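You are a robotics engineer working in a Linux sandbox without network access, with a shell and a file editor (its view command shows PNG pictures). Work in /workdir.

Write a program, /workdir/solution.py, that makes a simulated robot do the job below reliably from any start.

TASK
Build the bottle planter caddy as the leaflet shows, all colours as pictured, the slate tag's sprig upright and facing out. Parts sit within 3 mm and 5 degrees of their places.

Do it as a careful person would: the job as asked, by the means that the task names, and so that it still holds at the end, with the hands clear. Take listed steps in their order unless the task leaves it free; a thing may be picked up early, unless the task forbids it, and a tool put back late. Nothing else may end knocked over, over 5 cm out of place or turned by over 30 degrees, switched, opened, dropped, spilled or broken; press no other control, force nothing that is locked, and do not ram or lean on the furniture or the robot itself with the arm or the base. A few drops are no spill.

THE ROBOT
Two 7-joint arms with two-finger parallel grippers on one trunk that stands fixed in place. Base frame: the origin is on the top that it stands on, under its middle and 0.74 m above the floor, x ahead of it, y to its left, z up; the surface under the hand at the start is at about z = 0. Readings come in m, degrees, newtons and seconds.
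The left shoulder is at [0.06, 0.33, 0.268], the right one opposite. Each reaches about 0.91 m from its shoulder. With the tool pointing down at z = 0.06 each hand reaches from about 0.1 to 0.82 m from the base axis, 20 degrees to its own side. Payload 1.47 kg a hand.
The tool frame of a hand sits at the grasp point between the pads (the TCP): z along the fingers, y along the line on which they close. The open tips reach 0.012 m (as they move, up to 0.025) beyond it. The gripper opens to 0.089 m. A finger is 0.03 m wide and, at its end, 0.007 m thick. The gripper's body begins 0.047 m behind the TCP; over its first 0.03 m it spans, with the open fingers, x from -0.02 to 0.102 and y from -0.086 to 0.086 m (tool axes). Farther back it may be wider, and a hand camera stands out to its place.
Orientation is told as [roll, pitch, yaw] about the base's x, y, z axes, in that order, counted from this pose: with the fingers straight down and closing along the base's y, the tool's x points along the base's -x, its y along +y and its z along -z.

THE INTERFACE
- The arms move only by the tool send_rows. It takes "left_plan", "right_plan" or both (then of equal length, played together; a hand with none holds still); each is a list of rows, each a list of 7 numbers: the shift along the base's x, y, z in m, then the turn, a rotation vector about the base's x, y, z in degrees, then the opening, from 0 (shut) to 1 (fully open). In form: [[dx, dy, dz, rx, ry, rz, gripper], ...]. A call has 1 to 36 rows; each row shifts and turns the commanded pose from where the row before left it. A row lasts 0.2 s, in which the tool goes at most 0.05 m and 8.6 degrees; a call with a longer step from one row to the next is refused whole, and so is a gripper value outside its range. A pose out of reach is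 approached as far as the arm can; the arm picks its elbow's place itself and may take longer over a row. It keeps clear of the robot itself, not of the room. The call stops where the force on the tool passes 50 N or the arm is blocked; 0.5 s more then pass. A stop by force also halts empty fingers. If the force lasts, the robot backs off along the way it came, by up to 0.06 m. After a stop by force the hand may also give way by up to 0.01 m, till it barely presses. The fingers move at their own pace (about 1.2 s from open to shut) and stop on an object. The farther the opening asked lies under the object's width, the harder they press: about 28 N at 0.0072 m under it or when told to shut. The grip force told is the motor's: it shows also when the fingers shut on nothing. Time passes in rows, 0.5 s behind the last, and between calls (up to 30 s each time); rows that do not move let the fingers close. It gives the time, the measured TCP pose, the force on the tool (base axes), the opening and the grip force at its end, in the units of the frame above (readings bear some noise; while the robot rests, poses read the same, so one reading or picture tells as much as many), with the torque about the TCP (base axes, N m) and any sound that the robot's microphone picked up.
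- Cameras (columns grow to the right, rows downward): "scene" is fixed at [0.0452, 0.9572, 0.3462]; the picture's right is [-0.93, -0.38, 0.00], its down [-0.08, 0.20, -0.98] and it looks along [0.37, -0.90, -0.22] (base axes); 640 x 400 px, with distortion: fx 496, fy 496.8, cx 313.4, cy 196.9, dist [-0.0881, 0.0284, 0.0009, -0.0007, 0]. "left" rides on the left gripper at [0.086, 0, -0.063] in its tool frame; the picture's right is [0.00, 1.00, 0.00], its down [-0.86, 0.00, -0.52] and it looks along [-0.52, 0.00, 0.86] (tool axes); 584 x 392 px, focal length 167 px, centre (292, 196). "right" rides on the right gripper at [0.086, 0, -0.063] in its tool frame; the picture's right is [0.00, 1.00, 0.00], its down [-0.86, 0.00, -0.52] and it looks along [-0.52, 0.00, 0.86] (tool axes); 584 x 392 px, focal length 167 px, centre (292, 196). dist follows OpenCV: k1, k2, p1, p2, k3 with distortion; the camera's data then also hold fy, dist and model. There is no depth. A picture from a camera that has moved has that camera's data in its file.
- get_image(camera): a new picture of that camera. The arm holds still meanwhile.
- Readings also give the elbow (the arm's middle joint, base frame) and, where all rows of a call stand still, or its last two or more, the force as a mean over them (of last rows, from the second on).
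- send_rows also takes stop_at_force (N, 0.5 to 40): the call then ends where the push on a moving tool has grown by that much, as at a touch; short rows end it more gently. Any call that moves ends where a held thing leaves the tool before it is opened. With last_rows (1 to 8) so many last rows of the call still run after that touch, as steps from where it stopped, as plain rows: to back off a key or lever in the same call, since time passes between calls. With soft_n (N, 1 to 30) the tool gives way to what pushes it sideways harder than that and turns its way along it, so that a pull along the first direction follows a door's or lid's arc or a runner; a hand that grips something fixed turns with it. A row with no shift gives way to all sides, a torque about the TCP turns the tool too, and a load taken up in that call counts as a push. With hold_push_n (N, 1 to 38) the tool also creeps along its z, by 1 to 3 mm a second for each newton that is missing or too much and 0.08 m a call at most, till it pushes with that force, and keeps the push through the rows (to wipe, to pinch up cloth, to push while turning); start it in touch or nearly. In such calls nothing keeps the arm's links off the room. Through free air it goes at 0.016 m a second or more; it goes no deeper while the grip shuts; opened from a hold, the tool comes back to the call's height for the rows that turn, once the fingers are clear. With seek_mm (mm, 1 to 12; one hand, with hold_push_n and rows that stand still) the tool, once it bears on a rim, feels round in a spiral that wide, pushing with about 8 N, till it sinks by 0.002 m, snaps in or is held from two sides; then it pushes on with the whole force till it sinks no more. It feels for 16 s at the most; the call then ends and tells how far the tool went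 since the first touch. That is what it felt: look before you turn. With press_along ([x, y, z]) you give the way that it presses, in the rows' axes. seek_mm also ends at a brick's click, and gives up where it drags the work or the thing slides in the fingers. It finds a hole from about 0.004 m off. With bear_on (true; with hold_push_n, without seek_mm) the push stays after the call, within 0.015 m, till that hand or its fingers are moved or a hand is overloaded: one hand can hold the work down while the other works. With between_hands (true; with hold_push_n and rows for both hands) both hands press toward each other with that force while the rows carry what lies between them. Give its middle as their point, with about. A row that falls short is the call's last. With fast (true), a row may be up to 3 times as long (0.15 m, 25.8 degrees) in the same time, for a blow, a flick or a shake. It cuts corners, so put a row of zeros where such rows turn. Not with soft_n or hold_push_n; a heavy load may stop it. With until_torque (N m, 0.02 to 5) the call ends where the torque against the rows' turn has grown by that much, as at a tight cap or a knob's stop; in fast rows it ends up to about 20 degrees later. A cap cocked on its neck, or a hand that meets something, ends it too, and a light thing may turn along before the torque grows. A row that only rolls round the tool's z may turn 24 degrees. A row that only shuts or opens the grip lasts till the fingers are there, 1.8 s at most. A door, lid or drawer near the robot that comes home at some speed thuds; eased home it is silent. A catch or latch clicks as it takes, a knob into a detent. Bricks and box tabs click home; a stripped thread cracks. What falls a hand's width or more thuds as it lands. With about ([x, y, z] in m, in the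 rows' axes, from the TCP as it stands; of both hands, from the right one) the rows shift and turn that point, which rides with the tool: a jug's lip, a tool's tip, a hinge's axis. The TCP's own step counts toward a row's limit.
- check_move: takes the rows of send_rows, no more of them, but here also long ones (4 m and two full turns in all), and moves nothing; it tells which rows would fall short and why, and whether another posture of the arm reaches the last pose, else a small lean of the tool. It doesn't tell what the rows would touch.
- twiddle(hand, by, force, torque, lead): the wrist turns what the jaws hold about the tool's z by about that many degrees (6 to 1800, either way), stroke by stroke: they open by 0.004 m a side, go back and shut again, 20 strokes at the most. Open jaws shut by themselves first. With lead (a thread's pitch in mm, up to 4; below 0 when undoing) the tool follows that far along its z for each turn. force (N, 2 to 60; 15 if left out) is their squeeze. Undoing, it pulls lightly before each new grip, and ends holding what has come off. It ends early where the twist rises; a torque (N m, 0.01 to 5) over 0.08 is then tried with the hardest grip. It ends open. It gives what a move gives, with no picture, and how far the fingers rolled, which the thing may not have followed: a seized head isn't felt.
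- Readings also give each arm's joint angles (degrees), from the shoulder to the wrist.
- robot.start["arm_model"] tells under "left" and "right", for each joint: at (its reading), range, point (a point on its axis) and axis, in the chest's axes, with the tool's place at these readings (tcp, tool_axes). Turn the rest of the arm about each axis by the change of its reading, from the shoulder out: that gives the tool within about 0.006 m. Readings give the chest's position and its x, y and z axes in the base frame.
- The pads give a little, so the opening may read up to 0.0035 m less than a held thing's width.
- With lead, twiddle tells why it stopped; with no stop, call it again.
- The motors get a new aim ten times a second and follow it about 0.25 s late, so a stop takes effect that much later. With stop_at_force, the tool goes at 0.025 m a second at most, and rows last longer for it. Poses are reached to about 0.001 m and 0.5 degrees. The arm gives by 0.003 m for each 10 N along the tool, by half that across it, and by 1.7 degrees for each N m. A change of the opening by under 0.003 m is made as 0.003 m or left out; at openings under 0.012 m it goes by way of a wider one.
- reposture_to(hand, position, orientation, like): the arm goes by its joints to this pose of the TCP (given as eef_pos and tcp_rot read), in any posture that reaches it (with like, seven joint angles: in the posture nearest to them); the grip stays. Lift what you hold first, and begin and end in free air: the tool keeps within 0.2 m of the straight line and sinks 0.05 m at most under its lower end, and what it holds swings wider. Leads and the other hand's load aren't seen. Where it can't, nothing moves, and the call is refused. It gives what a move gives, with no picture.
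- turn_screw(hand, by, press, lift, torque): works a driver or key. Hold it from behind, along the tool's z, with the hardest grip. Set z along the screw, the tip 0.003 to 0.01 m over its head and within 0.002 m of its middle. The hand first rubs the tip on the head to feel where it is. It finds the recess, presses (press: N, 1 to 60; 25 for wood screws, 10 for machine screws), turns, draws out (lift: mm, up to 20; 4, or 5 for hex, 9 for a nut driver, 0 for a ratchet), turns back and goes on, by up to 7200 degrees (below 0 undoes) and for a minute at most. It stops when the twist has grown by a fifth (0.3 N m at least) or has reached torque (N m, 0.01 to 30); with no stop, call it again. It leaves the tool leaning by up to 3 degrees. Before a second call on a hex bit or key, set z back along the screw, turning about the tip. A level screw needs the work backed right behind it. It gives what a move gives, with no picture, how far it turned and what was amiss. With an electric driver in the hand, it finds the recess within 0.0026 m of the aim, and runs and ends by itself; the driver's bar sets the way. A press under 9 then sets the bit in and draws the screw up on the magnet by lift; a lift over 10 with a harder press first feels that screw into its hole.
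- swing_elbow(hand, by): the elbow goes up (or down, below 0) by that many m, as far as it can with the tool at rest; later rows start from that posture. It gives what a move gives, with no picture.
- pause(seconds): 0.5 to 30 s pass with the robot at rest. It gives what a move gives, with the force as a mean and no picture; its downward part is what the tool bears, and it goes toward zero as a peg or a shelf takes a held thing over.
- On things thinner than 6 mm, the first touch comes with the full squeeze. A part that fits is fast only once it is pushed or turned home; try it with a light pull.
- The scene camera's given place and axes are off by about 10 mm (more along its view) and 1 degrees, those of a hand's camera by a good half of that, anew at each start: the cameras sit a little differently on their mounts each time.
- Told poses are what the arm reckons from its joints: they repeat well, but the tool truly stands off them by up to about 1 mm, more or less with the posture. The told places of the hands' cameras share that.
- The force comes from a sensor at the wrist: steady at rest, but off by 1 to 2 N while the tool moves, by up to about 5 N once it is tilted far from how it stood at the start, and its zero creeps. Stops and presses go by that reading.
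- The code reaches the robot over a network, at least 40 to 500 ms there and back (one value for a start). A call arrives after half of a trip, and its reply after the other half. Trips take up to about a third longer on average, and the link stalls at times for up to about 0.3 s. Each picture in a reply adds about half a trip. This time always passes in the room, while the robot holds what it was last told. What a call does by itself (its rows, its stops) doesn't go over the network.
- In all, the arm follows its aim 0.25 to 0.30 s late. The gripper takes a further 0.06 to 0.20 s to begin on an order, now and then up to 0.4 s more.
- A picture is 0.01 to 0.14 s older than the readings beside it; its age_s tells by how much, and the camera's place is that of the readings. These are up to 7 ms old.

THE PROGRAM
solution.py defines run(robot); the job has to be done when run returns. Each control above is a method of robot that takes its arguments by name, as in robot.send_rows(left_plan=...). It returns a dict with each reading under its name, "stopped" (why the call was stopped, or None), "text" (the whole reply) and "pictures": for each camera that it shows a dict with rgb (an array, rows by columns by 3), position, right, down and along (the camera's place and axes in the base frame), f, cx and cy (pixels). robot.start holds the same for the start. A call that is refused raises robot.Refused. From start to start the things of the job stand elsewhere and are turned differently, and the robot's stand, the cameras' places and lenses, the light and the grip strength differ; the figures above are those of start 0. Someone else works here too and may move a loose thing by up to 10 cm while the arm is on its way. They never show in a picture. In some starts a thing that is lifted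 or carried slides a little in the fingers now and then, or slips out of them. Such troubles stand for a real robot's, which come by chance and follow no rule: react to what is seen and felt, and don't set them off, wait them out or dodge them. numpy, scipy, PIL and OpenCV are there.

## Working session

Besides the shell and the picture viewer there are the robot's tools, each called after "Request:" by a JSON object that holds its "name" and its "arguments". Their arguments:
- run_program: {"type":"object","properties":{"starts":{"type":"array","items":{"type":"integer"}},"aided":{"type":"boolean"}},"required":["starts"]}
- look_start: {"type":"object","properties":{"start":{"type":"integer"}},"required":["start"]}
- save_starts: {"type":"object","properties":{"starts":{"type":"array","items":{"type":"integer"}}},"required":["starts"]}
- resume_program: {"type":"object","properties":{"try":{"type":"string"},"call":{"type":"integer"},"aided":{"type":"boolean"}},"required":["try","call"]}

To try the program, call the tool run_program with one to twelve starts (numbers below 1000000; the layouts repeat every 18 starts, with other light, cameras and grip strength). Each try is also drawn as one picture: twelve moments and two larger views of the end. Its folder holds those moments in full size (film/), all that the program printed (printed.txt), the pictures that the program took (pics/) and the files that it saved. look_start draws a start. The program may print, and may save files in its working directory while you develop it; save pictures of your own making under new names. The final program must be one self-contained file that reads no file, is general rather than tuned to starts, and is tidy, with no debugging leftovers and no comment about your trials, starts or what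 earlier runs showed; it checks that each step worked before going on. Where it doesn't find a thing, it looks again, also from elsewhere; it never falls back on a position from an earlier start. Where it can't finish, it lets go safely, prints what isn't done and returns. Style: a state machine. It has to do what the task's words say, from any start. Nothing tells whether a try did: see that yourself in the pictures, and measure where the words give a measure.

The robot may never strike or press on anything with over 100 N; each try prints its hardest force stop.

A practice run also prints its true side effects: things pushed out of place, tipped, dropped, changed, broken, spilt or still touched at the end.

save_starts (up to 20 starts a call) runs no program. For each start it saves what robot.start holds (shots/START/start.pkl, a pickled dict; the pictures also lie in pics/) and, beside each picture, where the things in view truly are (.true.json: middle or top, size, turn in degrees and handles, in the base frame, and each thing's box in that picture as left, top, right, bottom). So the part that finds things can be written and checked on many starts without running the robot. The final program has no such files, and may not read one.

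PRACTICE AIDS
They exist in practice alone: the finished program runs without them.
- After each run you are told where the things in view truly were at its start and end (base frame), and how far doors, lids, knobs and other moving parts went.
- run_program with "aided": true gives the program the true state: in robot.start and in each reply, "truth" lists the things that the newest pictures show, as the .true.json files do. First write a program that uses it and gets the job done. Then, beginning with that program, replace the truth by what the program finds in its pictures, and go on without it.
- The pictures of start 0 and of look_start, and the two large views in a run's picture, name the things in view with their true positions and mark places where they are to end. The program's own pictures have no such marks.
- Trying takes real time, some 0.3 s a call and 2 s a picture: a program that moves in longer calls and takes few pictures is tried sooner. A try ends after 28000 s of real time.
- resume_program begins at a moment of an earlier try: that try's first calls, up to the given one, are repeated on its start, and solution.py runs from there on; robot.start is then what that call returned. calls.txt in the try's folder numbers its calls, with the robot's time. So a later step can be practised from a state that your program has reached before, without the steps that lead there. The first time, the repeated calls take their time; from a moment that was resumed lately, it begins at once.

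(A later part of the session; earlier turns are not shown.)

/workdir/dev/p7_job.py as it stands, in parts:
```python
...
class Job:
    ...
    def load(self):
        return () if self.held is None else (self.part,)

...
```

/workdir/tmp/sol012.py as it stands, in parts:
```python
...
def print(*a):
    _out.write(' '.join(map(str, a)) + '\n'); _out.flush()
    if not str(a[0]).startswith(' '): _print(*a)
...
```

```bash
cd /workdir/dev; cat p7_job.py; cat debug.py build.py
```

```text
# -------------------------------------------------------------------------------- the job

SURVEY_HEIGHT = 0.35
SURVEY_ARCS = {'left': ((0.27, -60, 100, 7), (0.52, 90, -50, 11)), 'right': ((0.27, -40, 70, 6), (0.52, 60, -15, 7))}
PECKS = np.array([(0, 0), (1, 0), (-1, 0), (0, 1), (0, -1), (1, 1), (-1, -1), (1, -1), (-1, 1),
                  (2, 0), (-2, 0), (0, 2), (0, -2)]) * 1.1 * MM
SEARCHES = ((0.2, 0.23, (60, 180, 300)), (0.4, 0.33, (240, 120)))
OVERTRAVEL = 4 * MM
MOST_TRIES = 8


def misfit(part, frame, goal):
    """By how many metres and degrees a pose of the part misses its goal."""
    twins = goal @ part.kind.twins
    distance = np.linalg.norm(np.subtract(*apply(np.array([frame, goal]), part.shape.middle[None])))
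    if part.kind.round:
        return distance, angle_between(frame[:3, 2], goal[:3, 2])
    return distance, min(np.degrees(np.linalg.norm(difference(frame, twin)[3:])) for twin in twins)


def in_place(part, frame, goal, tolerance):
    distance, angle = misfit(part, frame, goal)
    return distance < tolerance and angle < (1.5 if part.kind is HANDLE else 4.5)


class Job:
    """The state machine.  Each state is a method that returns the next state, or None at the end."""

    def __init__(self, robot):
        self.robot = robot
        self.arms = [Arm(robot, 'left'), Arm(robot, 'right')]
        self.parts = leaflet_parts()
        self.base = self.part = self.parts[0]
        self.scene = Scene(self.parts, [arm.shoulder[:2] for arm in self.arms])
        self.transfer = None
        self.held = None
        self.waypoint = None
        self.troubles = 0

    def run(self):
        state = self.survey
        while state:
            try:
                state = state()
            except (Trouble, self.robot.Refused) as trouble:
                print(f'{self.part.name}: {trouble}')
                self.troubles += 1
                state = self.recover if self.troubles < 30 else None
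        missing = [part.name for part in self.parts if not part.seated]
        print(f'Not done: {", ".join(missing)}.' if missing else 'The caddy is built.')

    # States

    def survey(self):
        """Looks over the whole bench, calibrates the cameras, and finds the parts and the obstacles."""
        for arm in self.arms:
            arm.move([lifted(arm.pose, max(SURVEY_HEIGHT - arm.pose[2, 3], MM))])
        self.park(self.arms[1])
        views = self.look_over_bench()
        for arm in self.arms:
            own = [view for view in views if view.camera is arm.camera]
            balance_colour(arm.camera, own)
            calibrate_on_features(arm.camera, own)
        locate([self.base], views, Area(*BENCH), [])
        if self.base.pose is None:
            raise Trouble('not found')
        self.calibrate_on_base(best_views(views, self.base.middle(), 16))
        locate(self.parts[1:], views, Area(*BENCH), [self.base])
        self.scene.map_the_rest(views)
        return self.lay_base

    def lay_base(self):
        """Looks at the base from near by, and has it moved if it lies where the job can't be done."""
        for arm in self.arms[:]:
            if np.linalg.norm(self.base.middle() - arm.shoulder) < 0.7:
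                self.calibrate_on_base(self.look_round(arm, self.base.middle(), 0.14, (45, 135, 225, 315)))
        self.waypoint = better_place_for_base(self.scene, self.arms, self.parts)
        self.base.seated = self.waypoint is None
        return self.choose

    def choose(self):
        """Takes the next of the leaflet's steps."""
        left = [part for part in self.parts if not part.seated]
        if not left:
            return self.finish
        self.part = left[0]
        if self.part.tries >= MOST_TRIES:
            return self.finish
        return self.search if self.base.pose is None or self.part.pose is None else self.plan

    def search(self):
        """Looks for the base or the part: round where it was, from farther off, then over the whole bench."""
        part = self.base if self.base.pose is None else self.part
        others = [other for other in self.scene.known(*self.load) if not (other.seated and part is self.base)]
        views = []
        for reach, height, spins in SEARCHES if part.last_seen is not None else ():
            centre = apply(part.last_seen, part.shape.middle[None])[0]
            views += self.look_round(self.arm if self.load else self.nearest_arm(centre), centre, height, spins)
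            locate([part], views, Area(centre[:2] - reach - part.shape.size, centre[:2] + reach + part.shape.size), others)
            if part.pose is not None:
                break
        if part.pose is None and not self.load:
            locate([part], self.look_over_bench(), Area(*BENCH), others)
        if part.pose is None:
            self.part.tries += 3
            raise Trouble(f'the {part.name} is not to be found')
        if part is self.base:
            self.move_work(part.last_seen, part.pose)
        return self.carry if self.load else self.choose

    def plan(self):
        """Chooses an arm and a grip with which the robot can fetch the part and set it down."""
        part = self.part
        if part.kind is TAG and not part.facing_known:
            part.pose = part.pose @ turn('z', 180 * (part.pose[0, 1] < 0))
        for _ in range(12):
            options = transfers(self.scene, self.arms, part, part.pose, self.goal())
            if not options:
                break
            self.transfer = option = options[0]
            self.use(option.arm)
            if self.arm.can_follow(self.rehearsal(option)):
                return self.approach
        part.tries += 2
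        raise Trouble('no way to fetch it and set it down')

    def approach(self):
        """Hovers over the part and makes sure that it is still where it was."""
        part, arm = self.part, self.arm
        arm.opening = FULL_OPENING
        self.travel(self.hover(self.pick_pose()))
        view = arm.look()
        frame, merit = measure(part, part.pose, [view], self.scene.known(part), reach=4)
        print('  seen', part.name, round(merit, 2), round(part.merit, 2), np.round(difference(part.pose, frame)[:3] * 1000, 1))
        if merit < 0.35 * part.merit:
            part.lose()
            raise Trouble('it is not where it was')
        moved, part.pose = misfit(part, frame, part.pose)[0] > 6 * MM, frame
        if part.kind is TAG and not sprig_shows(part.pose, view):
            part.pose, part.facing_known = part.pose @ turn('z', 180), True
            part.tries += 1
            raise Trouble('its sprig is on the other face')
        return self.plan if moved else self.grip

    def grip(self):
        """Lowers the open fingers round the part, feeling for anything in the way, and shuts them."""
        part, arm, grip = self.part, self.arm, self.transfer.grip
        part.tries += 1
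        pick = self.pick_pose()
        lead = shift(*0.03 * unit(UP - pick[2, 1] * pick[:3, 1])) @ pick
        arm.opening = grip.opening
        arm.move([lifted(lead, max(arm.pose[2, 3] - lead[2, 3] - 0.01, 0))], 5 * MM)
        if arm.send([lead, pick], 4 * MM, stop_at_force=5) and arm.pose[2, 3] > pick[2, 3] + 3 * MM:
            arm.refused.append(pick)
            raise Trouble('the fingers met something on their way down')
        arm.settle(pick, tolerance=0.6 * MM)
        arm.open_to(grip.width - 12 * MM)
        if not self.holding():
            raise Trouble(f'the fingers shut to {arm.width:.3f} m')
        self.held = inverse(arm.pose) @ part.pose @ self.transfer.taken
        self.held[1, 3] -= apply(self.held, part.shape.middle[None] * (1, 1, 0))[0, 1] * (part is not self.base)
        if part is self.base:
            return self.slide_base
        self.measure_load(arm.look())
        self.rise()
        return self.carry

    def slide_base(self):
        arm, base = self.arm, self.base
        arm.move([self.waypoint @ inverse(self.held)], 4 * MM, stop_at_force=25)
        base.pose, self.waypoint = arm.pose @ self.held, None
        self.let_go()
        self.measure_work(arm.look())
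        base.seated = True
        return self.choose

    def carry(self):
        """Brings the part over its place, and looks at how it lies in the fingers and where the base is."""
        part, arm = self.part, self.arm
        for _ in range(8):
            places = self.goal() @ part.kind.twins @ inverse(self.held)
            costs = pose_costs(self.scene, arm, places, self.transfer.grip.width + RELEASE_PLAY, part)
            costs += np.abs(arm.stations(places)[:, 3] - arm.station[3]) / 500
            if np.isinf(costs.min()):
                break
            self.transfer.placed = part.kind.twins[costs.argmin()]
            over = self.hover(places[costs.argmin()], part.kind.depth)
            if arm.can_follow(self.way_to(over) + [[over, places[costs.argmin()]]]):
                self.travel(over)
                if not self.sight():
                    aside = self.base.pose[:3, 1] * np.sign((arm.shoulder - over[:3, 3]) @ self.base.pose[:3, 1])
                    self.travel(shift(*0.06 * aside + 0.02 * UP) @ over)
                    self.sight()
                    self.travel(over)
                return self.seat
        raise Trouble('no way to set it down as it is held')

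    def seat(self):
        """Lowers the part into its place.  Where it lands on the rim, tries again a little to one side."""
        part, arm, depth = self.part, self.arm, self.part.kind.depth
        arm.move([lifted(self.place_pose(), arm.pose[2, 3] - self.place_pose()[2, 3] - 2 * MM)], 5 * MM)
        arm.move([lifted(self.place_pose(), depth + 8 * MM)], 5 * MM, stop_at_force=4)
        for peck in PECKS:
            self.sight()
            place = shift(*self.base.pose[:3, :2] @ peck) @ self.place_pose()
            arm.settle(lifted(place, depth + 4 * MM), self.held)
            for force in (4, 10):
                arm.send([lifted(place, -OVERTRAVEL)], 1.5 * MM, stop_at_force=force)
                if not 1.5 * MM < arm.pose[2, 3] - place[2, 3] < depth - 2 * MM:
                    break
            self.check_hold()
            self.measure_load(arm.look())
            print('  seated?', np.round(np.multiply(misfit(part, part.pose, self.goal()), (1000, 1)), 1), round((arm.pose[2, 3] - place[2, 3]) * 1000, 1))
            if arm.pose[2, 3] - place[2, 3] < 4 * MM and in_place(part, part.pose, self.goal(), 4 * MM):
                return self.release
            arm.move([lifted(arm.pose, place[2, 3] + depth + 8 * MM - arm.pose[2, 3])], 5 * MM)
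        part.tries += 2
        raise Trouble('it does not go in')

    def release(self):
        """Lets go, draws back and checks that the part sits in its place."""
        part = self.part
        part.pose = self.goal() @ self.transfer.placed
        self.let_go()
        view = self.arm.look()
        frame, support = fit(part.shape, part.pose, [view], (2, 2, 1, 3, 3, 1))
        print('  check', part.name, np.round(np.multiply(misfit(part, frame, part.pose), (1000, 1)), 1), round(support, 2), round(colour_match(part, frame, [view]), 2))
        part.seated, self.waypoint = self.waypoint is None, None
        return self.choose

    def recover(self):
        """Draws the hand back after any trouble, and goes on with whatever it still holds."""
        if self.load and self.part is not self.base and self.holding() and self.part.tries < MOST_TRIES:
            self.part.tries += 1
            self.rise()
            return self.search if self.base.pose is None else self.carry
        if self.load:
            self.part.pose = self.arm.pose @ self.held
            self.part.lose()
        self.let_go()
        return self.choose if self.base.merit else self.survey

    def finish(self):
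        self.park(self.arm)

    # Helpers

    @property
    def arm(self):
        """The arm at work.  The other one is parked."""
        return self.arms[0]

    @property
    def load(self):
        return () if self.held is None else (self.part,)

    def use(self, arm):
        if arm is not self.arm:
            self.park(self.arm)
            self.arms.reverse()

    def nearest_arm(self, point):
        return min(self.arms, key=lambda arm: np.linalg.norm(point - arm.shoulder) + 0.1 * (arm is not self.arm))

    def park(self, arm):
        for leg in route(self.scene, arm, arm.station, np.array([0.29, 80 * arm.side, 0.38, 180, 0, 0]), hand_skin(arm.opening)) or ():
            arm.move(leg)

    def skin(self):
        """Points on the hand and its load, in the tool frame."""
        if self.held is None:
            return hand_skin(FULL_OPENING)
        return np.vstack([hand_skin(self.transfer.grip.opening), apply(self.held, self.part.shape.skin)])

    def way_to(self, tool):
        legs = route(self.scene, self.arm, self.arm.station, self.arm.stations(tool[None])[0], self.skin(), *self.load)
        if legs is None:
            self.arm.refused.append(tool)
            raise Trouble('no clear way')
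        return legs

    def travel(self, tool):
        for leg in self.way_to(tool):
            self.arm.move(leg, 40 * MM if self.held is None else 30 * MM)
        self.check_hold()

    def hover(self, tool, least=0.0, skin=None):
        """The pose over this one at which the hand and its load are above all that stands near."""
        points = apply(tool, self.skin() if skin is None else skin)
        start = max(least + 15 * MM, self.scene.ceiling() + 15 * MM - points[:, 2].min())
        for height in np.arange(start, 0.3, 5 * MM):
            if self.scene.gap(points + height * UP, *self.load).min() > 12 * MM and (
                    self.held is not None or points[:, 2].min() + height > self.part.top() + 25 * MM):
                break
        return self.arm.within_reach(lifted(tool, height)[None])[0]

    def rise(self):
        over = self.hover(self.arm.pose, self.part.kind.depth * (self.held is not None))
        self.arm.move([over], 10 * MM)
        self.check_hold()

    def let_go(self):
        arm = self.arm
        if self.transfer and arm.opening < self.transfer.grip.width:
            arm.open_to(self.transfer.grip.width + RELEASE_PLAY)
        self.held = None
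        points = apply(arm.pose, hand_skin(arm.opening))
        top = max(TALLEST_LOOSE, self.part.top() if self.part.pose is not None else 0)
        arm.move(arm.within_reach(lifted(arm.pose, max(top + 0.03 - points[:, 2].min(), 0.01))[None]), 10 * MM)
        arm.opening = FULL_OPENING

    def holding(self):
        return -6 * MM < self.arm.width - self.transfer.grip.width < 4 * MM

    def check_hold(self):
        if self.held is not None:
            self.part.pose = self.arm.pose @ self.held
            if not self.holding():
                raise Trouble('it has left the fingers')

    def goal(self):
        """Where the present part is to go."""
        if self.waypoint is not None:
            return self.waypoint
        if self.part.kind is HANDLE:
            left, right = (apply(part.pose, BOARD_SHOULDER * UP[None])[0] for part in self.parts if part.kind is BOARD)
            return shift(*(left + right) / 2) @ turn('z', np.degrees(np.arctan2(*(right - left)[1::-1])))
        return self.base.pose @ self.part.seat

    def pick_pose(self):
        return self.part.pose @ self.transfer.taken @ self.transfer.grip.tool

    def place_pose(self):
        return self.goal() @ self.transfer.placed @ inverse(self.held)

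    def rehearsal(self, transfer):
        """The legs of a whole transfer, roughly as they will be moved."""
        arm, pick = self.arm, self.pick_pose()
        place = self.goal() @ transfer.placed @ transfer.grip.tool
        over = self.hover(pick)
        start, end = arm.stations(np.array([over, place]))
        end[2] = max(start[2], end[2] + 0.04)
        across = arm.sweep(start, end)
        return self.way_to(over) + [[over, pick], [pick, over], across, [across[-1], place]]

    def look_over_bench(self):
        views = []
        for arm in self.arms[:]:
            self.use(arm)
            for radius, first, last, count in SURVEY_ARCS[arm.name]:
                way = 1 if last > first else -1
                for i, azimuth in enumerate(np.linspace(first, last, count)):
                    spin = 180 - 90 * way + (-30, 0, 30, 0)[i % 4]
                    self.travel(arm.poses([(radius, azimuth, SURVEY_HEIGHT, spin, -10 * way * (i % 2), 8 - 8 * (i % 3))])[0])
                    views.append(arm.look())
        return views

    def look_round(self, arm, point, height, spins):
        """Pictures from above a point, with the camera on different sides of it."""
        self.use(arm)
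        radius, azimuth = arm.stations(shift(*point)[None] @ TOOL_DOWN)[0, :2]
        views = []
        for spin in spins if arm.station[3] < 180 else spins[::-1]:
            tools = arm.within_reach(arm.poses([(max(radius, 0.24), azimuth, z, spin, 0, 0) for z in np.arange(height, 0.46, 0.02)]))
            points = apply(tools, self.skin())
            clear = (self.scene.gap(points, *self.load).min(1) > TRAVEL_GAP) & (points[..., 2].min(1) > self.scene.ceiling() + 15 * MM)
            if clear.any():
                self.travel(tools[clear.argmax()])
                views.append(arm.look())
                views[-1].load = [copy.copy(part) for part in self.load]
        return views

    def calibrate_on_base(self, views):
        cameras = [arm.camera for arm in self.arms if any(view.camera is arm.camera for view in views)]
        self.base.pose = fit(BASE.shape, self.base.pose, views, (10, 10, 0.2, 0.05, 0.05, 5),
                             blockers=self.scene.known(self.base), cameras=cameras)[0]

    def move_work(self, before, after):
        """Notes a new pose of the base, and of what stands in it."""
        for part in self.scene.known(self.base):
            if part.seated:
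                part.pose = after @ inverse(before) @ part.pose
        self.base.pose, self.base.seated = after, True

    def measure_load(self, view):
        """Measures how the part lies in the fingers."""
        part, tool = self.part, self.arm.pose
        pivoting = 4 if part.kind is HANDLE else 1.5
        frame, support = fit(part.shape, tool @ self.held, [view], (2, 0.4, 2, 0.3, pivoting, 0.3), 4 * MM, about=tool)
        print('  held', part.name, round(support, 2), np.round(difference(self.held, inverse(tool) @ frame) * ([1000] * 3 + [57.3] * 3), 1))
        self.held, part.pose = inverse(tool) @ frame, frame

    def measure_work(self, view):
        """Measures the base and the boards in it.  Tells whether the picture shows enough of them."""
        view.load = [copy.copy(part) for part in self.load]
        frame, support = fit(BASE.shape, self.base.pose, [view], (3, 3, 0.3, 0.05, 0.05, 1), 4 * MM, self.scene.known(self.base, *self.load))
        print('  base', round(support, 2), np.round(difference(self.base.pose, frame) * ([1000] * 3 + [57.3] * 3), 1))
        if np.isnan(support):
            return False
        if support < 0.35:
            self.base.lose()
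            raise Trouble('the base has moved')
        self.move_work(self.base.pose, frame)
        for board in self.parts:
            if board.kind is BOARD and board.seated and self.part.kind is HANDLE:
                frame, support = fit(board.shape, board.pose, [view], (0.3, 0.3, 0.3, 0.5, 0.5, 0.5), 3 * MM, about=board.pose)
                print('  board', round(support, 2), np.round((apply(frame, BOARD_SHOULDER * UP[None]) - apply(board.pose, BOARD_SHOULDER * UP[None]))[0] * 1000, 1))
                board.pose = frame if support > 0.4 else board.pose
        return True

    def sight(self):
        """Measures the load and the work in one picture.  Tells whether the work shows in it."""
        view = self.arm.look()
        self.measure_load(view)
        return self.measure_work(view)


def run(robot):
    Job(robot).run()


# ---- development hooks (not part of the final program)
import pickle, time
np.set_printoptions(precision=1, suppress=True, linewidth=200)
LOG = {'views': [], 'truth': {}, 'events': []}
_T0 = time.time()
_out = open('log.txt', 'w')
_print = print
def print(*a):
    _out.write(' '.join(map(str, a)) + '\n'); _out.flush()
    if not str(a[0]).startswith(' '): _print(*a)
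class Spy:
    def __init__(s, robot):
        s.r, s.start, s.Refused, s.n, s.t, s.job = robot, robot.start, robot.Refused, 0, 0, None
    def __getattr__(s, name):
        def call(**k):
            r = getattr(s.r, name)(**k); s.n += 1; s.t = r.get('t', s.t)
            if name == 'send_rows':
                h = 'left' if 'left_plan' in k else 'right'; rows = np.array(k[h + '_plan'])
                print('    #%d t%.0f %s n%d d%s r%s g%.0f %s-> p%s w%.1f F%s j%s %s' % (s.n, s.t, h[0], len(rows), rows[:, :3].sum(0) * 1e3, rows[:, 3:6].sum(0), rows[-1, 6] * 89,
                      'F%g ' % k['stop_at_force'] if 'stop_at_force' in k else '', np.array(r[h + '_eef_pos']) * 1e3, r[h + '_grip_width'] * 1e3, np.array(r[h + '_ft_force']), np.int32(r[h + '_joint angles']), r['stopped'] or ''))
                extra = [l for l in r['text'].split('\n') if 'reach' in l or 'sound' in l or 'heard' in l]
                if extra: print('    !!', extra)
            elif name == 'check_move':
                print('    #%d check %s' % (s.n, r['text'][:20] + re.sub(r'^[^(]*', '', r['text'])[:200]))
            elif name == 'get_image':
                s.truth = r.get('truth')
            else:
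                print('    #%d %s %s %s' % (s.n, name, k, r['text'][-200:]))
            return r
        return call
_look = Arm.look
def look(self):
    v = _look(self); job = self.robot.job
    LOG['views'].append(dict(n=self.robot.n, hand=self.name, jpg=cv2.imencode('.png', v.rgb)[1], told=v.told, lens=v.lens, tool=v.tool, width=v.width, error=self.camera.error.copy(), cast=self.camera.cast,
                             poses=[p.pose for p in job.parts], seated=[p.seated for p in job.parts], merits=[p.merit for p in job.parts], held=job.held, part=job.parts.index(job.part), state=job.now, truth=self.robot.truth))
    print('    #%d view %d' % (self.robot.n, len(LOG['views']) - 1))
    return v
Arm.look = look
def _wrap(name):
    f = getattr(Job, name)
    def g(self):
        self.now = name
        print(' [%s] %s t%.0f real%.0f' % (name, self.part.name, self.robot.t, time.time() - _T0))
        r = f(self)
        if name == 'plan' and self.transfer:
            t = self.transfer; print('  option', t.arm.name, round(t.cost, 1), 'open', t.grip.opening, t.arm.stations(np.array([self.pick_pose(), self.goal() @ t.placed @ t.grip.tool])).dot(np.diag([1e3, 1, 1e3, 1, 1, 1])).round().tolist())
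        if name in ('survey', 'lay_base'):
            print('  cams', [difference(np.eye(4), a.camera.error) * ([1e3] * 3 + [57.3] * 3) for a in sorted(self.arms, key=lambda a: a.name)])
        if name == 'survey':
            LOG['gaps'] = np.float16(self.scene.gaps[:, :, :50])
            for p in self.parts: print('  found', p.name, None if p.pose is None else p.middle() * 1e3, round(p.merit, 2))
        return r
    setattr(Job, name, g)
for _n in STATES: _wrap(_n)
def run(robot):
    spy = Spy(robot); job = spy.job = Job(spy); job.now = ''
    LOG['start'] = {k: v for k, v in robot.start.items() if k != 'pictures'}
    try:
        job.run()
    finally:
        print('sim', spy.t, 'real', round(time.time() - _T0), 'views', len(LOG['views']))
        pickle.dump(LOG, open('log.pkl', 'wb'))
import glob,sys,re,os
D=os.path.dirname(os.path.abspath(__file__))
s=''.join(open(f).read() for f in sorted(glob.glob(D+'/p[0-9]_*.py')))
if 'final' not in sys.argv:
    j=open(D+'/p7_job.py').read();j=j[j.index('# States'):j.index('# Helpers')]
    s+='\nSTATES = %r\n'%re.findall(r'def (\w+)\(self\)',j)+open(D+'/debug.py').read()
compile(s,'solution.py','exec');open(D+'/../solution.py','w').write(s);print(len(s.split('\n')),'lines')
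```

```bash
cd /workdir/dev; for f in exp.py x1.py showlog.py final.py t9.py lib.py; do echo "=== $f"; cat $f; done; ls ../runs | tail -30; free -m; nproc
```

```text
=== exp.py
import glob,sys,os
D=os.path.dirname(os.path.abspath(__file__))
s=''.join(open(f).read() for f in sorted(glob.glob(D+'/p[1-5]_*.py')))+open(sys.argv[1]).read()
s=s.replace("robot.start['arm_model'][name]['point'][0], robot.start['chest position']","(0.06, 0.33 * self.side, 0.268), 0")
open(D+'/../solution.py','w').write(s)
=== x1.py
np.set_printoptions(precision=1,suppress=True,linewidth=200)
def run(robot):
    arm=Arm(robot,'left');out=open('log.txt','w');rng=np.random.default_rng(1)
    def log(*a): out.write(' '.join(map(str,a))+'\n');out.flush()
    def truth():
        T=robot.get_image(camera='left')['truth'];return {x['name']:x for x in T}
    def st(tag): log('   ',tag,arm.pose[:3,3]*1e3,np.degrees(difference(home,arm.pose)[3:]),arm.force-F0)
    def raw(rows,**k):
        r=robot.send_rows(left_plan=[[*x,0,0,0,arm.opening/FULL_OPENING] for x in rows],**k);arm.read(r);return r
    arm.opening=.038;home=arm.pose.copy();at=lambda x,y,z:pose(home[:3,:3],(x,y,z))
    pick=np.array([.4352,-.0861])
    for i in range(30):
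        proc='ABCDE'[i%5]
        if i%5==0: a=rng.uniform(0,6.28);off=np.array([np.cos(a),np.sin(a)])*1.8e-3
        x,y=np.array([.3195,.047])+off
        arm.send([at(*pick,.2)],.03);arm.send([at(x,y,.2)],.04);arm.send([at(x,y,.15)],.01);F0=arm.force.copy()
        arm.send([at(x,y,.135)],1e-3,stop_at_force=3);st('touch')
        if proc=='B':
            r=raw([(0,0,0)]*12,hold_push_n=4,soft_n=1);st('soft')
        if proc in 'CD':
            for j in range(5):
                if j: arm.send([lifted(arm.pose,-.006)],1e-3,stop_at_force=3)
                raw([(0,0,-.0012),(0,0,0),(0,0,0)]);f=arm.force-F0;st('push')
                if np.hypot(*f[:2])<.12*f[2] : break
                d=unit(f[:2])*.7e-3
                raw([(0,0,.003),(*d,0)])
            raw([(0,0,.0008)]);st('ease')
        if proc=='E':
            raw([(0,0,.001)]);st('lift')
        t0=truth()
        if proc=='D': arm.open_to(.052)
        arm.open_to(.06);st('open');here=arm.pose.copy()
        t1=truth()
        S,N,C='yellow succulent','blue bottle neck','blue bottle cup'
        log(i,proc,off*1e3,'held',*[t0[k]['tilt'] for k in (S,N,C) if k in t0],'free',*[t1[k]['tilt'] for k in (S,N,C) if k in t1])
        arm.send([at(.3195,.047,.141)],.002);arm.open_to(.038);arm.send([at(.3195,.047,.2)],.01);arm.send([at(.4352,-.0861,.2)],.04);arm.send([at(.4352,-.0861,.068)],.03)
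        arm.send([at(.4352,-.0861,.055)],1.5e-3,stop_at_force=3);arm.open_to(.062)
        pick=np.array(truth()[S]['centre'][:2]);arm.send([at(*pick,.062)],.002);arm.open_to(.038)
=== showlog.py
"""showlog.py RUN cols scale idx... : montage of logged views with the believed poses drawn"""
import sys,pickle,cv2,numpy as np,glob
exec(''.join(open(f).read() for f in sorted(glob.glob('/workdir/dev/p[0-9]_*.py'))))
def load_log(run): return pickle.load(open(glob.glob(f'/workdir/runs/{run}*/log.pkl')[0],'rb'))
def mkview(d,cam=None):
    if cam is None:
        cam=Camera();cam.error=d['error'].copy();cam.cast=d['cast']
    rgb=cv2.imdecode(d['jpg'],1);t=d['told']
    return View(cam,dict(rgb=rgb,position=t[:3,3],right=t[:3,0],down=t[:3,1],along=t[:3,2],f=d['lens'][0,0],cx=d['lens'][0,2]+.5,cy=d['lens'][1,2]+.5),d['tool'],d['width'])
def mkparts(d):
    parts=leaflet_parts()
    for p,T,s,m in zip(parts,d['poses'],d['seated'],d['merits']): p.pose,p.seated,p.merit=T,s,m
    return parts
def picture(d,scale,marks=True,v=None,parts=None):
    v=v or mkview(d);im=cv2.resize(np.uint8(255*(v.rgb/255.)**0.75),None,fx=scale,fy=scale,interpolation=cv2.INTER_CUBIC)
    for p in (parts or mkparts(d)) if marks else ():
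        if p.pose is None: continue
        s=p.shape.outline(apply(inverse(p.pose),v.eye[None])[0]);px,z=v.project(apply(p.pose,s[:,:3]))
        for q in (px[z>.02]+.5)*scale-.5: cv2.circle(im,tuple(np.int32(np.rint(q))),0 if scale<1.5 else 1,(0,255,255),-1)
    return im
def montage(ims,cols):
    ims=list(ims)
    while len(ims)%cols: ims.append(ims[0]*0)
    cv2.imwrite('/workdir/tmp/a.png',np.vstack([np.hstack(ims[i:i+cols]) for i in range(0,len(ims),cols)])[...,::-1])
if __name__=='__main__':
    L=load_log(sys.argv[1]);ims=[]
    for a in sys.argv[4:]:
        d=L['views'][int(a.rstrip('n'))];im=picture(d,float(sys.argv[3]),not a.endswith('n'));cv2.putText(im,f"{a} {d['state']}",(4,14),0,.5,(255,0,0),1);ims.append(im)
    montage(ims,int(sys.argv[2]))
=== final.py
"""final.py RUNPREFIX: last true error (mm) and tilt of each seated part, from the aided logs"""
from showlog import *
import os
np.set_printoptions(precision=1,suppress=True,linewidth=200)
def tname(p):
    w=p.name.split();return {'base':'caddy base','cup':w[0]+' bottle cup','neck':w[0]+' bottle neck','succulent':p.name,'tag':'engraved slate tag','board':'end board','handle':'handle bar'}[w[-1]]
def true_of(d,p,near):
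    c=[x for x in d['truth'] or [] if x['name']==tname(p)]
    return min(c,key=lambda x:np.linalg.norm(x['centre']-near)) if c else None
if __name__=='__main__':
  for f in sorted(glob.glob(f'/workdir/runs/{sys.argv[1]}*/log.pkl')):
    L=pickle.load(open(f,'rb'));out=[]
    for k in range(1,14):
        for d in L['views'][::-1]:
            P=mkparts(d);p=P[k]
            if not p.seated and not(d['state']=='release' and d['part']==k): continue
            m=apply(P[0].pose@p.seat,p.shape.middle[None])[0];x=true_of(d,p,m)
            if x and np.linalg.norm(x['centre']-m)<.1:
                out.append('%s%.1f/%d'%(p.kind.name[0],1e3*np.linalg.norm((x['centre']-m)[:2]),x['tilt']));break
    print(f.split('/')[-2],' '.join(out))
=== t9.py
from lib import *
import lib
class R: pass
def setup(n):
    st,cams,V,T=load(n);r=R();r.start=st
    arms=[Arm(r,'left'),Arm(r,'right')];parts=leaflet_parts()
    for p,f in zip(parts,pickle.load(open(f'/workdir/tmp/poses{n}.pkl','rb'))): p.pose=f
    if parts[10].pose[0,1]<0: parts[10].pose=parts[10].pose@turn('z',180)
    sc=Scene(parts,[a.shoulder[:2] for a in arms]);H=np.zeros(sc.area.counts);h=np.load(f'/workdir/tmp/H{n}.npy');H[:h.shape[0],25:25+h.shape[1]]=h
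    lib.height_map=lambda *a:H;sc.map_the_rest([])
    return arms,parts,sc
if __name__=='__main__':
  for n in map(int,sys.argv[1:]):
    arms,parts,sc=setup(n);out=[];t0=time.time()
    for p in parts[1:]:
        goal=parts[0].pose@p.seat;tr=transfers(sc,arms,p,p.pose,goal)
        if not tr: out.append(p.name+' NONE')
        else:
            t=tr[0];a=t.arm;s=a.stations(np.array([p.pose@t.taken@t.grip.tool,goal@t.placed@t.grip.tool]))
            out.append('%s %s%.1f l%.0f/%.0f s%.0f/%.0f'%(''.join(w[:2] for w in p.name.split()),a.name[0],t.cost,*np.hypot(s[:,4],s[:,5]),*s[:,3]))
            if a is not arms[0]: arms.reverse()
        p.pose=goal
    print(n,'%.0fs'%(time.time()-t0),' | '.join(out),flush=True)
=== lib.py
"""offline helpers"""
import glob,pickle,time,sys,os
D=os.path.dirname(os.path.abspath(__file__))
for f in sorted(glob.glob(D+'/p[0-9]_*.py')): exec(compile(open(f).read(),f,'exec'))
np.set_printoptions(precision=2,suppress=True,linewidth=170)
def load(n):
    f=sorted(glob.glob(f'/workdir/runs/00[89]_start{n}/survey.pkl')+glob.glob(f'/workdir/runs/010_start{n}/survey.pkl'))[-1]
    st,L=pickle.load(open(f,'rb'));T={}
    for h,p,l,t in L:
        for x in t or []:
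            if 'size' in x and 'centre' in x: T[(x['name'],tuple(x['centre']))]=x
    cams={h:Camera() for h in('left','right')}
    V=[View(cams[h],p,shift(*l[h+'_eef_pos'])@turn('xyz',l[h+'_tcp_rot'])@TOOL_DOWN,l[h+'_grip_width']) for h,p,l,t in L]
    return st,cams,V,list(T.values())
def truth_of(T,part):
    w=part.name.split();k={'base':'caddy base','cup':w[0]+' bottle cup','neck':w[0]+' bottle neck','succulent':part.name,'tag':'engraved slate tag','board':'end board','handle':'handle bar'}[w[-1]]
    return [t for t in T if t['name']==k]
def draw(view,items,sc=2):
    im=cv2.resize(view.rgb,None,fx=sc,fy=sc,interpolation=cv2.INTER_CUBIC)
    for shape,frame in items:
        s=shape.outline(apply(inverse(frame),view.eye[None])[0]);u,d=view.project(apply(frame,s[:,:3]))
        for p in u[d>.02]: cv2.circle(im,(int((p[0]+.5)*sc),int((p[1]+.5)*sc)),1 if sc>2 else 0,(255,0,255),-1)
    return im
def save(ims,cols,name='a'):
    ims=list(ims)
    while len(ims)%cols: ims.append(ims[0]*0)
    cv2.imwrite(f'/workdir/tmp/{name}.png',np.vstack([np.hstack(ims[i:i+cols]) for i in range(0,len(ims),cols)])[...,::-1])
008_start0
008_start14
008_start4
009_start1
009_start10
009_start11
009_start12
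009_start13
009_start2
009_start3
009_start5
009_start6
009_start7
009_start8
009_start9
010_start15
010_start16
010_start17
011_start1
011_start7
012_start0
012_start11
012_start13
012_start14
012_start2
012_start4
012_start5
012_start7
013_start5
014_start5
               total        used        free      shared  buff/cache   available
Mem:            3987         354        3680          13         152        3632
Swap:              0           0           0
2
```

View /workdir/start0/pics/000_scene.png

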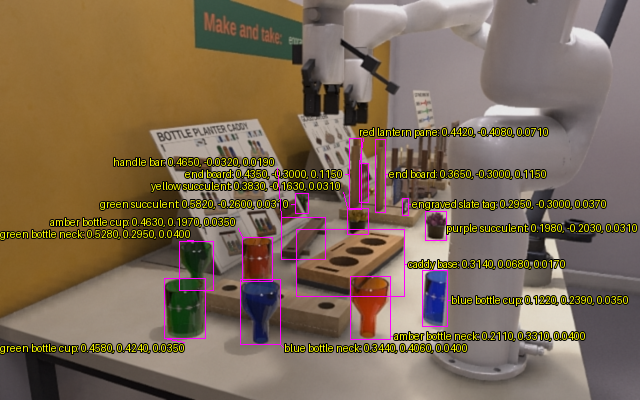

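```bash
cd /workdir/runs; grep -v "view\b" 012_start4/log.txt | grep -E "^ \[|#.* l n|check " | sed -E 's/ d\[[^]]*\] r\[[^]]*\]//; s/ w[0-9.]+ F\[[^]]*\]//' | sed -n 1,75p | cut -c1-170
```

```text
 [survey] base t0 real0
    #1 t1 l n1 g89 -> p[ 68.4 730.4 350.3] j[-86 -15  -2 112   0  82  91] 
    #6 t19 l n36 g89 -> p[359.9 254.  350. ] j[-14 -30  20 122   9  92 -65] 
    #7 t23 l n16 g89 -> p[194.9  96.3 349.3] j[  23  -37   24  125   12   97 -136] 
    #9 t26 l n9 g89 -> p[285.3 181.9 350.7] j[   4  -41   12  130   17   93 -109] 
    #11 t28 l n9 g89 -> p[327.6 298.6 350.7] j[-17 -50  14 137  12  84 -74] 
    #13 t30 l n4 g89 -> p[313.6 423.2 350.5] j[-21 -32  -4 125   6  95 -95] 
    #15 t31 l n4 g89 -> p[245.2 526.1 349.9] j[ -26  -41  -12  131   -8   90 -109] 
    #17 t33 l n9 g89 -> p[136.9 588.8 350.6] j[-48 -51 -20 137  -7  83 -79] 
    #19 t36 l n9 g89 -> p[ 12.7 596.3 350.7] j[-68 -36 -21 125 -10  97 -45] 
    #21 t40 l n16 g89 -> p[ 60.4 850.4 350.7] j[-73  17 -21  73   5  97  55] 
    #23 t41 l n4 g89 -> p[186.  834.4 350.7] j[-55   9 -18  86  -7  85  93] 
    #25 t43 l n4 g89 -> p[304.1 789.3 350.5] j[-48   1 -14  97   0  73 119] 
    #27 t45 l n7 g89 -> p[406.8 715.5 351. ] j[-43  17   0  74  -9  97  93] 
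    #29 t47 l n7 g89 -> p[491.2 621.6 350.8] j[-40   8   6  86  -1  85  61] 
    #30 t48 l n1 g89 -> p[491.4 621.5 350.1] j[-40   8   6  86  -1  84  60] 
    #32 t49 l n4 g89 -> p[547.6 508.5 350.1] j[-28   1  13  97 -11  73  97] 
    #34 t51 l n4 g89 -> p[577.2 383.4 350.4] j[-19  17  16  74  -4  97 123] 
    #36 t53 l n7 g89 -> p[574.8 258.1 349.4] j[ -9  10  25  85 -14  86  98] 
    #38 t55 l n7 g89 -> p[541.4 135.3 350.4] j[-7  1 30 97  0 73 60] 
    #40 t56 l n4 g89 -> p[481.2  25.6 350.8] j[  9  20  40  73 -21  99 102] 
    #42 t58 l n4 g89 -> p[393.  -68.7 350.2] j[ 12  11  43  85  -7  85 125] 
    #44 t59 l n1 g89 -> p[393.7 -68.  380. ] j[ 13  12  43  79  -8  91 125] 
    #45 t64 l n24 g89 -> p[109.7 614.8 380.4] j[-43 -40 -23 122 -14  94  17] 
 [lay_base] base t94 real500
    #76 t105 l n16 g89 -> p[193.5 530.  380. ] j[-73 -45   9 128   6  96 125] 
    #77 t107 l n7 g89 -> p[192.9 529.  140.5] j[-70 -44  14 167  12  56 124] 
    #79 t111 l n13 g89 -> p[193.2 530.9 140.5] j[-51 -42  -5 167  -4  55  48] 
    #81 t115 l n13 g89 -> p[193.5 530.  139.9] j[-33 -46 -24 167 -20  58 -28] 
    #83 t119 l n13 g89 -> p[193.2 529.9 140.4] j[ -15  -55  -42  165  -36   66 -104] 
 [choose] base t119 real523
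 [plan] green cup t119 real523
    #85 check every row is in reac
 [approach] green cup t119 real527
    #86 t125 l n7 g89 -> p[380.5 720.9 140.4] j[  73  -32 -117  107  -23   64 -115] 
    #87 t126 l n1 g89 -> p[380.6 720.4 114.6] j[  73  -34 -119  109  -25   61 -114] 
 [grip] green cup t126 real532
    #89 t128 l n3 g70 -> p[379.3 720.7 104.8] j[  74  -34 -120  110  -25   59 -114] 
    #90 t131 l n11 g70 F5 -> p[380.6 720.8  61.9] j[  77  -39 -124  111  -30   55 -112] 
    #91 t133 l n1 g42 -> p[380.5 720.9  62.1] j[  77  -39 -124  111  -30   55 -112] 
    #93 t136 l n11 g42 -> p[380.5 720.9 163.2] j[  71  -29 -116  106  -20   66 -117] 
 [carry] green cup t136 real542
    #94 check every row is in reac
    #95 t140 l n10 g42 -> p[240.  475.4 162.5] j[   0  -52  -41  159  -25   71 -111] 
 [seat] green cup t140 real547
    #97 t141 l n1 g42 -> p[240.3 475.4 160.9] j[   0  -52  -42  159  -25   71 -111] 
    #98 t144 l n12 g42 F4 -> p[240.2 475.1 104.1] j[   0  -45  -49  165  -30   58 -112] 
    #100 t146 l n1 g42 -> p[240. 476. 101.] j[   0  -44  -50  165  -30   57 -113] 
    #101 t147 l n1 g42 -> p[240.5 476.1 100.3] j[   0  -44  -50  165  -30   57 -113] 
    #102 t148 l n1 g42 -> p[240.3 475.8 100.2] j[   0  -44  -50  165  -30   57 -113] 
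    #103 t153 l n19 g42 F4 -> p[240.2 475.7  76.2] j[   1  -39  -54  167  -32   51 -113] stopped in row 19 (left hand): the force on the tool changed by as much as was as
 [release] green cup t153 real566
    #105 t154 l n1 g63 -> p[240.2 475.7  76.1] j[   1  -39  -54  167  -32   51 -113] 
    #106 t157 l n7 g63 -> p[240.4 475.8 137.7] j[   0  -49  -44  162  -27   66 -112] 
  check green cup [0.6 0.7] 0.77 0.28
 [choose] green cup t157 real571
 [plan] amber cup t157 real571
    #108 check every row is in reac
 [approach] amber cup t157 real572
    #109 t162 l n13 g89 -> p[412.4 904.2 138.4] j[-32  54 -51  68  51  75 -93] 
    #110 t164 l n1 g89 -> p[411.3 905.  113.2] j[-31  56 -51  69  54  74 -95] 
 [grip] amber cup t164 real578
    #112 t166 l n3 g70 -> p[412.1 904.8 103.6] j[-31  57 -51  70  54  72 -95] 
    #113 t169 l n11 g70 F5 -> p[413.3 904.3  62.4] j[-32  60 -49  70  55  68 -96] 
    #114 t170 l n1 g70 -> p[411.6 904.7  63.7] j[-32  60 -49  71  55  68 -96] 
    #115 t171 l n1 g70 -> p[412.5 905.   62.6] j[-32  60 -48  70  55  68 -96] 
    #116 t172 l n1 g70 -> p[412.6 905.   63. ] j[-32  60 -49  70  55  68 -96] 
    #117 t174 l n1 g42 -> p[412.1 905.   63.1] j[-32  60 -49  71  55  68 -96] 
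    #119 t177 l n11 g42 -> p[411.9 905.  163.4] j[-32  53 -52  65  50  78 -91] 
 [carry] amber cup t177 real590
    #120 check every row is in reac
    #121 t181 l n16 g42 -> p[180.5 513.6 163.2] j[  75   54 -143  161   35   79 -157] 
 [seat] amber cup t181 real597
    #123 t183 l n1 g42 -> p[181.4 514.  161.7] j[  75   54 -143  161   35   78 -157] 
    #124 t186 l n12 g42 F4 -> p[181.6 514.2 106.7] j[  75   48 -135  167   42   67 -159] 
```

```bash
cd /workdir; cat kin.py; python3 - <<'E'
import pickle,numpy as np
s=pickle.load(open('shots/0/start.pkl','rb'))
np.set_printoptions(precision=3,suppress=True)
m=s['arm_model']['left']
for k,v in m.items(): print(k,np.array(v))
print([k for k in s])
E
```

```text
import numpy as np
from scipy.spatial.transform import Rotation as Rot
R0=np.diag([-1.,1,-1])
def rot(r,p,y): return Rot.from_euler('xyz',[r,p,y],degrees=True).as_matrix()@R0
def skew(a): return np.array([[0,-a[2],a[1]],[a[2],0,-a[0]],[-a[1],a[0],0]])
class Kin:
    def __init__(s,start,h):
        m=start['arm_model'][h]; c=np.array(start['chest position'])
        s.q0=np.radians(m['at']); s.lim=np.radians(m['range']); s.pt=np.array(m['point'])+c
        s.ax=np.array(m['axis']); s.ax/=np.linalg.norm(s.ax,axis=1)[:,None]
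        s.tcp=np.array(m['tcp'])+c; s.R=np.array(m['tool_axes']).T
        s.K=np.array([skew(a) for a in s.ax]); s.K2=s.K@s.K
    def fk(s,q):
        d=q-s.q0; Rs=np.eye(3)+np.sin(d)[:,None,None]*s.K+(1-np.cos(d))[:,None,None]*s.K2
        R=np.eye(3);t=np.zeros(3);P=np.zeros((7,3));A=np.zeros((7,3))
        for i in range(7):
            P[i]=R@s.pt[i]+t;A[i]=R@s.ax[i]
            R=R@Rs[i];t=P[i]-R@s.pt[i]
        return R@s.tcp+t,R@s.R,P,A
at [  44.22  -14.85   -6.31  119.37   -1.74   75.41 -141.41]
range [[-175.  175.]
 [-116.  118.]
 [-175.  175.]
 [  -3.  181.]
 [-175.  175.]
 [ -95.  178.]
 [-175.  175.]]
point [[0.06  0.33  0.   ]
 [0.06  0.33  0.   ]
 [0.006 0.382 0.283]
 [0.046 0.351 0.297]
 [0.322 0.134 0.285]
 [0.322 0.134 0.285]
 [0.382 0.087 0.188]]
axis [[ 0.     0.    -1.   ]
 [ 0.697  0.717  0.   ]
 [ 0.184 -0.179 -0.967]
 [ 0.617  0.786 -0.028]
 [-0.757  0.603  0.252]
 [ 0.623  0.782  0.001]
 [-0.001 -0.001  1.   ]]
slides [False False False False False False False]
tcp [0.382 0.087 0.038]
tool_axes [[-1.    -0.001 -0.001]
 [-0.001  1.     0.001]
 [ 0.001  0.001 -1.   ]]
['stopped', 'text', 't', 'left_eef_pos', 'left_tcp_rot', 'left_ft_force', 'left_wrist_torque', 'left_grip_width', 'left_gripper_force', 'left_joint angles', 'left_elbow', 'right_eef_pos', 'right_tcp_rot', 'right_ft_force', 'right_wrist_torque', 'right_grip_width', 'right_gripper_force', 'right_joint angles', 'right_elbow', 'chest position', 'chest axes', 'pictures', 'arm_model']
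```

```bash
cd /workdir/dev; (python3 t9.py 6 12 7 > ../tmp/o1.txt &) ; python3 t9.py 16 13 4 > ../tmp/o2.txt; sleep 3; cat ../tmp/o1.txt ../tmp/o2.txt; python3 - <<'E'
from t9 import *
for n in range(18):
    P=pickle.load(open(f'/workdir/tmp/poses{n}.pkl','rb'))
    yaw=lambda T:round(np.degrees(np.arctan2(T[1,0],T[0,0])))
    print(n,'base',P[0][:2,3],yaw(P[0]),'tag',P[10][:2,3],yaw(P[10]),'handle',P[13][:3,3],yaw(P[13]))
E
```

```text
6 6s grcu l0.2 l0/0 s274/270 | amcu l0.1 l0/0 s275/285 | blcu l0.1 l0/0 s279/296 | grne l1.5 l0/0 s267/270 | amne l1.5 l0/0 s270/275 | blne l2.0 l10/10 s314/316 | grsu l3.3 l10/10 s183/190 | pusu l2.8 l10/10 s185/145 | yesu l1.6 l1/0 s271/276 | slta r12.7 l34/35 s292/359 | leenbo l1.3 l0/0 s202/268 | rienbo l0.2 l0/0 s288/224 | ha l0.5 l2/0 s77/122
12 9s grcu l0.1 l0/0 s44/48 | amcu l0.3 l0/0 s85/135 | blcu l1.3 l20/20 s34/149 | grne l1.8 l0/0 s87/88 | amne l1.7 l0/0 s49/125 | blne l3.5 l20/20 s171/170 | grsu r2.7 l0/0 s108/106 | pusu r2.6 l10/10 s203/201 | yesu r1.8 l0/0 s280/258 | slta l3.3 l15/15 s70/62 | leenbo r1.5 l0/0 s174/212 | rienbo r0.3 l0/0 s264/323 | handle NONE
16 6s grcu l0.5 l10/10 s250/192 | amcu l0.5 l10/10 s275/311 | blcu l0.2 l0/0 s274/295 | grne l2.2 l10/10 s286/221 | amne l1.9 l0/0 s273/280 | blne l1.6 l0/0 s281/285 | grsu l1.8 l0/0 s275/272 | pusu l3.4 l10/10 s180/141 | yesu l2.4 l10/10 s322/316 | slta l9.1 l1/0 s30/27 | leenbo l0.7 l0/0 s203/257 | rienbo l0.2 l0/0 s288/225 | ha l0.2 l0/0 s237/282
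13 8s grcu l0.2 l1/0 s324/320 | amcu l0.1 l0/0 s317/304 | blcu l2.6 l30/30 s188/147 | grne l1.6 l1/0 s324/320 | amne l1.6 l0/0 s323/314 | blne l1.6 l1/0 s321/316 | grsu l3.0 l1/0 s316/320 | pusu l2.7 l10/10 s334/315 | yesu l1.7 l0/0 s321/316 | slta r6.0 l9/10 s320/287 | leenbo l1.3 l0/0 s236/268 | rienbo l0.3 l0/0 s320/224 | ha l0.2 l5/0 s317/288
4 6s grcu l0.3 l9/10 s259/228 | amcu l0.7 l10/10 s292/240 | blcu l0.4 l10/10 s271/232 | grne l1.9 l0/0 s271/268 | amne l1.9 l0/0 s269/270 | blne l1.7 l0/0 s265/263 | grsu l1.6 l0/0 s270/268 | pusu l2.9 l10/10 s190/240 | yesu l2.6 l10/10 s214/222 | slta l5.3 l10/10 s30/180 | leenbo l0.8 l0/0 s204/119 | rienbo l0.2 l0/0 s289/332 | ha l0.0 l1/0 s261/262
0 base [0.31 0.07] 83 tag [ 0.3 -0.3] 90 handle [ 0.46 -0.03  0.01] 99
1 base [0.29 0.03] -91 tag [ 0.3 -0.3] 91 handle [ 0.41 -0.02  0.01] 87
2 base [0.28 0.05] -97 tag [ 0.26 -0.24] 88 handle [0.43 0.08 0.02] 88
3 base [0.28 0.03] -88 tag [ 0.25 -0.25] 90 handle [0.41 0.06 0.01] 97
4 base [0.19 0.52] 147 tag [0.29 0.22] 93 handle [0.42 0.44 0.01] 102
5 base [0.32 0.12] -95 tag [ 0.29 -0.2 ] 90 handle [0.46 0.16 0.01] 76
6 base [0.22 0.54] -12 tag [0.29 0.2 ] 90 handle [0.43 0.52 0.01] 99
7 base [0.31 0.21] -90 tag [ 0.3 -0.1] 90 handle [0.45 0.2  0.01] 93
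8 base [0.31 0.02] -92 tag [ 0.27 -0.28] 86 handle [0.43 0.02 0.01] 86
9 base [0.31 0.11] -90 tag [ 0.29 -0.2 ] 90 handle [0.42 0.13 0.01] 82
10 base [0.24 0.09] 7 tag [ 0.3 -0.3] 98 handle [0.46 0.02 0.01] 89
11 base [0.31 0.11] -90 tag [ 0.29 -0.2 ] 90 handle [0.18 0.13 0.  ] 104
12 base [0.31 0.03] -85 tag [ 0.29 -0.3 ] 90 handle [0.42 0.04 0.01] 86
13 base [0.3  0.21] -93 tag [ 0.31 -0.09] 94 handle [0.44 0.13 0.01] 112
14 base [0.31 0.02] -90 tag [ 0.3 -0.3] 90 handle [0.41 0.01 0.01] 90
15 base [0.31 0.11] -84 tag [ 0.19 -0.19] 89 handle [0.43 0.12 0.01] 85
16 base [0.2  0.49] -21 tag [0.29 0.2 ] 90 handle [0.41 0.51 0.01] 89
17 base [0.31 0.21] -90 tag [ 0.28 -0.09] 88 handle [0.45 0.19 0.01] 101
```

```bash
cd /workdir/runs; grep -n "slate tag" 012_start13/log.txt | head -3; awk '/\[plan\] slate tag/{f=1} f' 012_start13/log.txt | head -42 | sed -E 's/ d\[[^]]*\] r\[[^]]*\]//; s/ w[0-9.]+ F\[[^]]*\]//' | cut -c1-260
```

```text
87:  found slate tag [312.  -86.5  39.3] 0.37
517: [plan] slate tag t611 real1027
523: [approach] slate tag t620 real1038
 [plan] slate tag t611 real1027
    #345 t615 l n5 g89 -> p[301.1 138.2 380.2] j[ 33 -32   3 121   2  90 -46] 
    #346 t620 l n24 g89 -> p[110.2 615.1 379.8] j[-32 -43 -28 122 -18  96  23] 
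    #347 check right hand would fal(row 15: the arm would meet the other arm; short by 0.057 m and 2.0 degrees; no clear posture reaches the last pose from here; it does with the tool turned by [-16.0, 22.0, -12.0] degrees about the ba
    #348 check every row is in reac
  option right 11.1 open 0.067 [[350.0, 44.0, 68.0, 320.0, -3.0, -4.0], [573.0, 70.0, 69.0, 287.0, -5.0, -1.0]]
 [approach] slate tag t620 real1038
    #349 t631 r n36 g89 -> p[ 334.3 -118.9  380.2] j[  81  -33  -28  118  -19   89 -113] 
    #350 t632 r n2 g89 -> p[311.1 -87.  380.4] j[  85  -32  -27  118  -18   88 -122] 
    #351 t636 r n7 g89 -> p[309.8 -85.8 112.9] j[  86  -18  -41  153  -25   40 -118] 
    #352 view 93
  seen slate tag 0.49 0.37 [-0.3 -0.9 -1. ]
 [grip] slate tag t636 real1050
    #353 t638 r n3 g67 -> p[310.9 -87.4 103.2] j[  86  -17  -42  154  -25   37 -119] 
    #354 t641 r n10 g67 F5 -> p[310.9 -88.2  67.4] j[  88   -9  -45  156  -21   28 -122] 
    #355 t642 r n1 g67 -> p[310.5 -86.7  67.5] j[  88   -9  -45  155  -21   28 -122] 
    #356 t644 r n1 g67 -> p[310.8 -88.3  66.6] j[  88   -9  -45  156  -21   28 -122] 
    #357 t645 r n1 g67 -> p[310.2 -86.7  67.6] j[  88   -9  -45  155  -21   29 -121] 
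    #358 t646 r n1 g67 -> p[311.2 -87.8  66.5] j[  88   -9  -45  156  -20   28 -122] 
    #359 t648 r n1 g48 -> p[311.2 -87.7  66.8] j[  88   -9  -45  155  -21   28 -122] 
    #360 view 94
  held slate tag 0.95 [-0.5 -0.   0.2  0.1 -0.1 -0.1]
    #361 t651 r n9 g48 -> p[310.3 -87.9 154.1] j[  84  -25  -38  150  -25   49 -118] 
 [carry] slate tag t651 real1064
    #362 check right hand would fal(row 5: the arm would meet the other arm; short by 0.059 m and 0.0 degrees; another posture of the arm reaches the last pose)
    #363 check right hand would fal(row 5: the arm would meet the other arm; short by 0.059 m and 0.0 degrees; another posture of the arm reaches the last pose)
    #364 check right hand would fal(row 5: the arm would meet the other arm; short by 0.059 m and 0.0 degrees; another posture of the arm reaches the last pose)
    #365 check right hand would fal(row 5: the arm would meet the other arm; short by 0.059 m and 0.0 degrees; another posture of the arm reaches the last pose)
    #366 check right hand would fal(row 5: the arm would meet the other arm; short by 0.059 m and 0.0 degrees; another posture of the arm reaches the last pose)
    #367 check right hand would fal(row 5: the arm would meet the other arm; short by 0.059 m and 0.0 degrees; another posture of the arm reaches the last pose)
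    #368 check right hand would fal(row 5: the arm would meet the other arm; short by 0.059 m and 0.0 degrees; another posture of the arm reaches the last pose)
    #369 check right hand would fal(row 5: the arm would meet the other arm; short by 0.059 m and 0.0 degrees; another posture of the arm reaches the last pose)
slate tag: no way to set it down as it is held
 [recover] slate tag t651 real1075
    #370 t658 r n4 g48 -> p[310.7 -87.8 189.4] j[  84  -29  -35  146  -24   56 -118] 
 [carry] slate tag t658 real1076
    #371 check right hand would fal(row 4: the arm would meet the other arm; short by 0.004 m and 0.0 degrees; another posture of the arm reaches the last pose)
    #372 check right hand would fal(row 4: the arm would meet the other arm; short by 0.004 m and 0.0 degrees; another posture of the arm reaches the last pose)
    #373 check right hand would fal(row 4: the arm would meet the other arm; short by 0.004 m and 0.0 degrees; another posture of the arm reaches the last pose)
    #374 check right hand would fal(row 4: the arm would meet the other arm; short by 0.004 m and 0.0 degrees; another posture of the arm reaches the last pose)
    #375 check right hand would fal(row 4: the arm would meet the other arm; short by 0.004 m and 0.0 degrees; another posture of the arm reaches the last pose)
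    #376 check right hand would fal(row 4: the arm would meet the other arm; short by 0.004 m and 0.0 degrees; another posture of the arm reaches the last pose)
```

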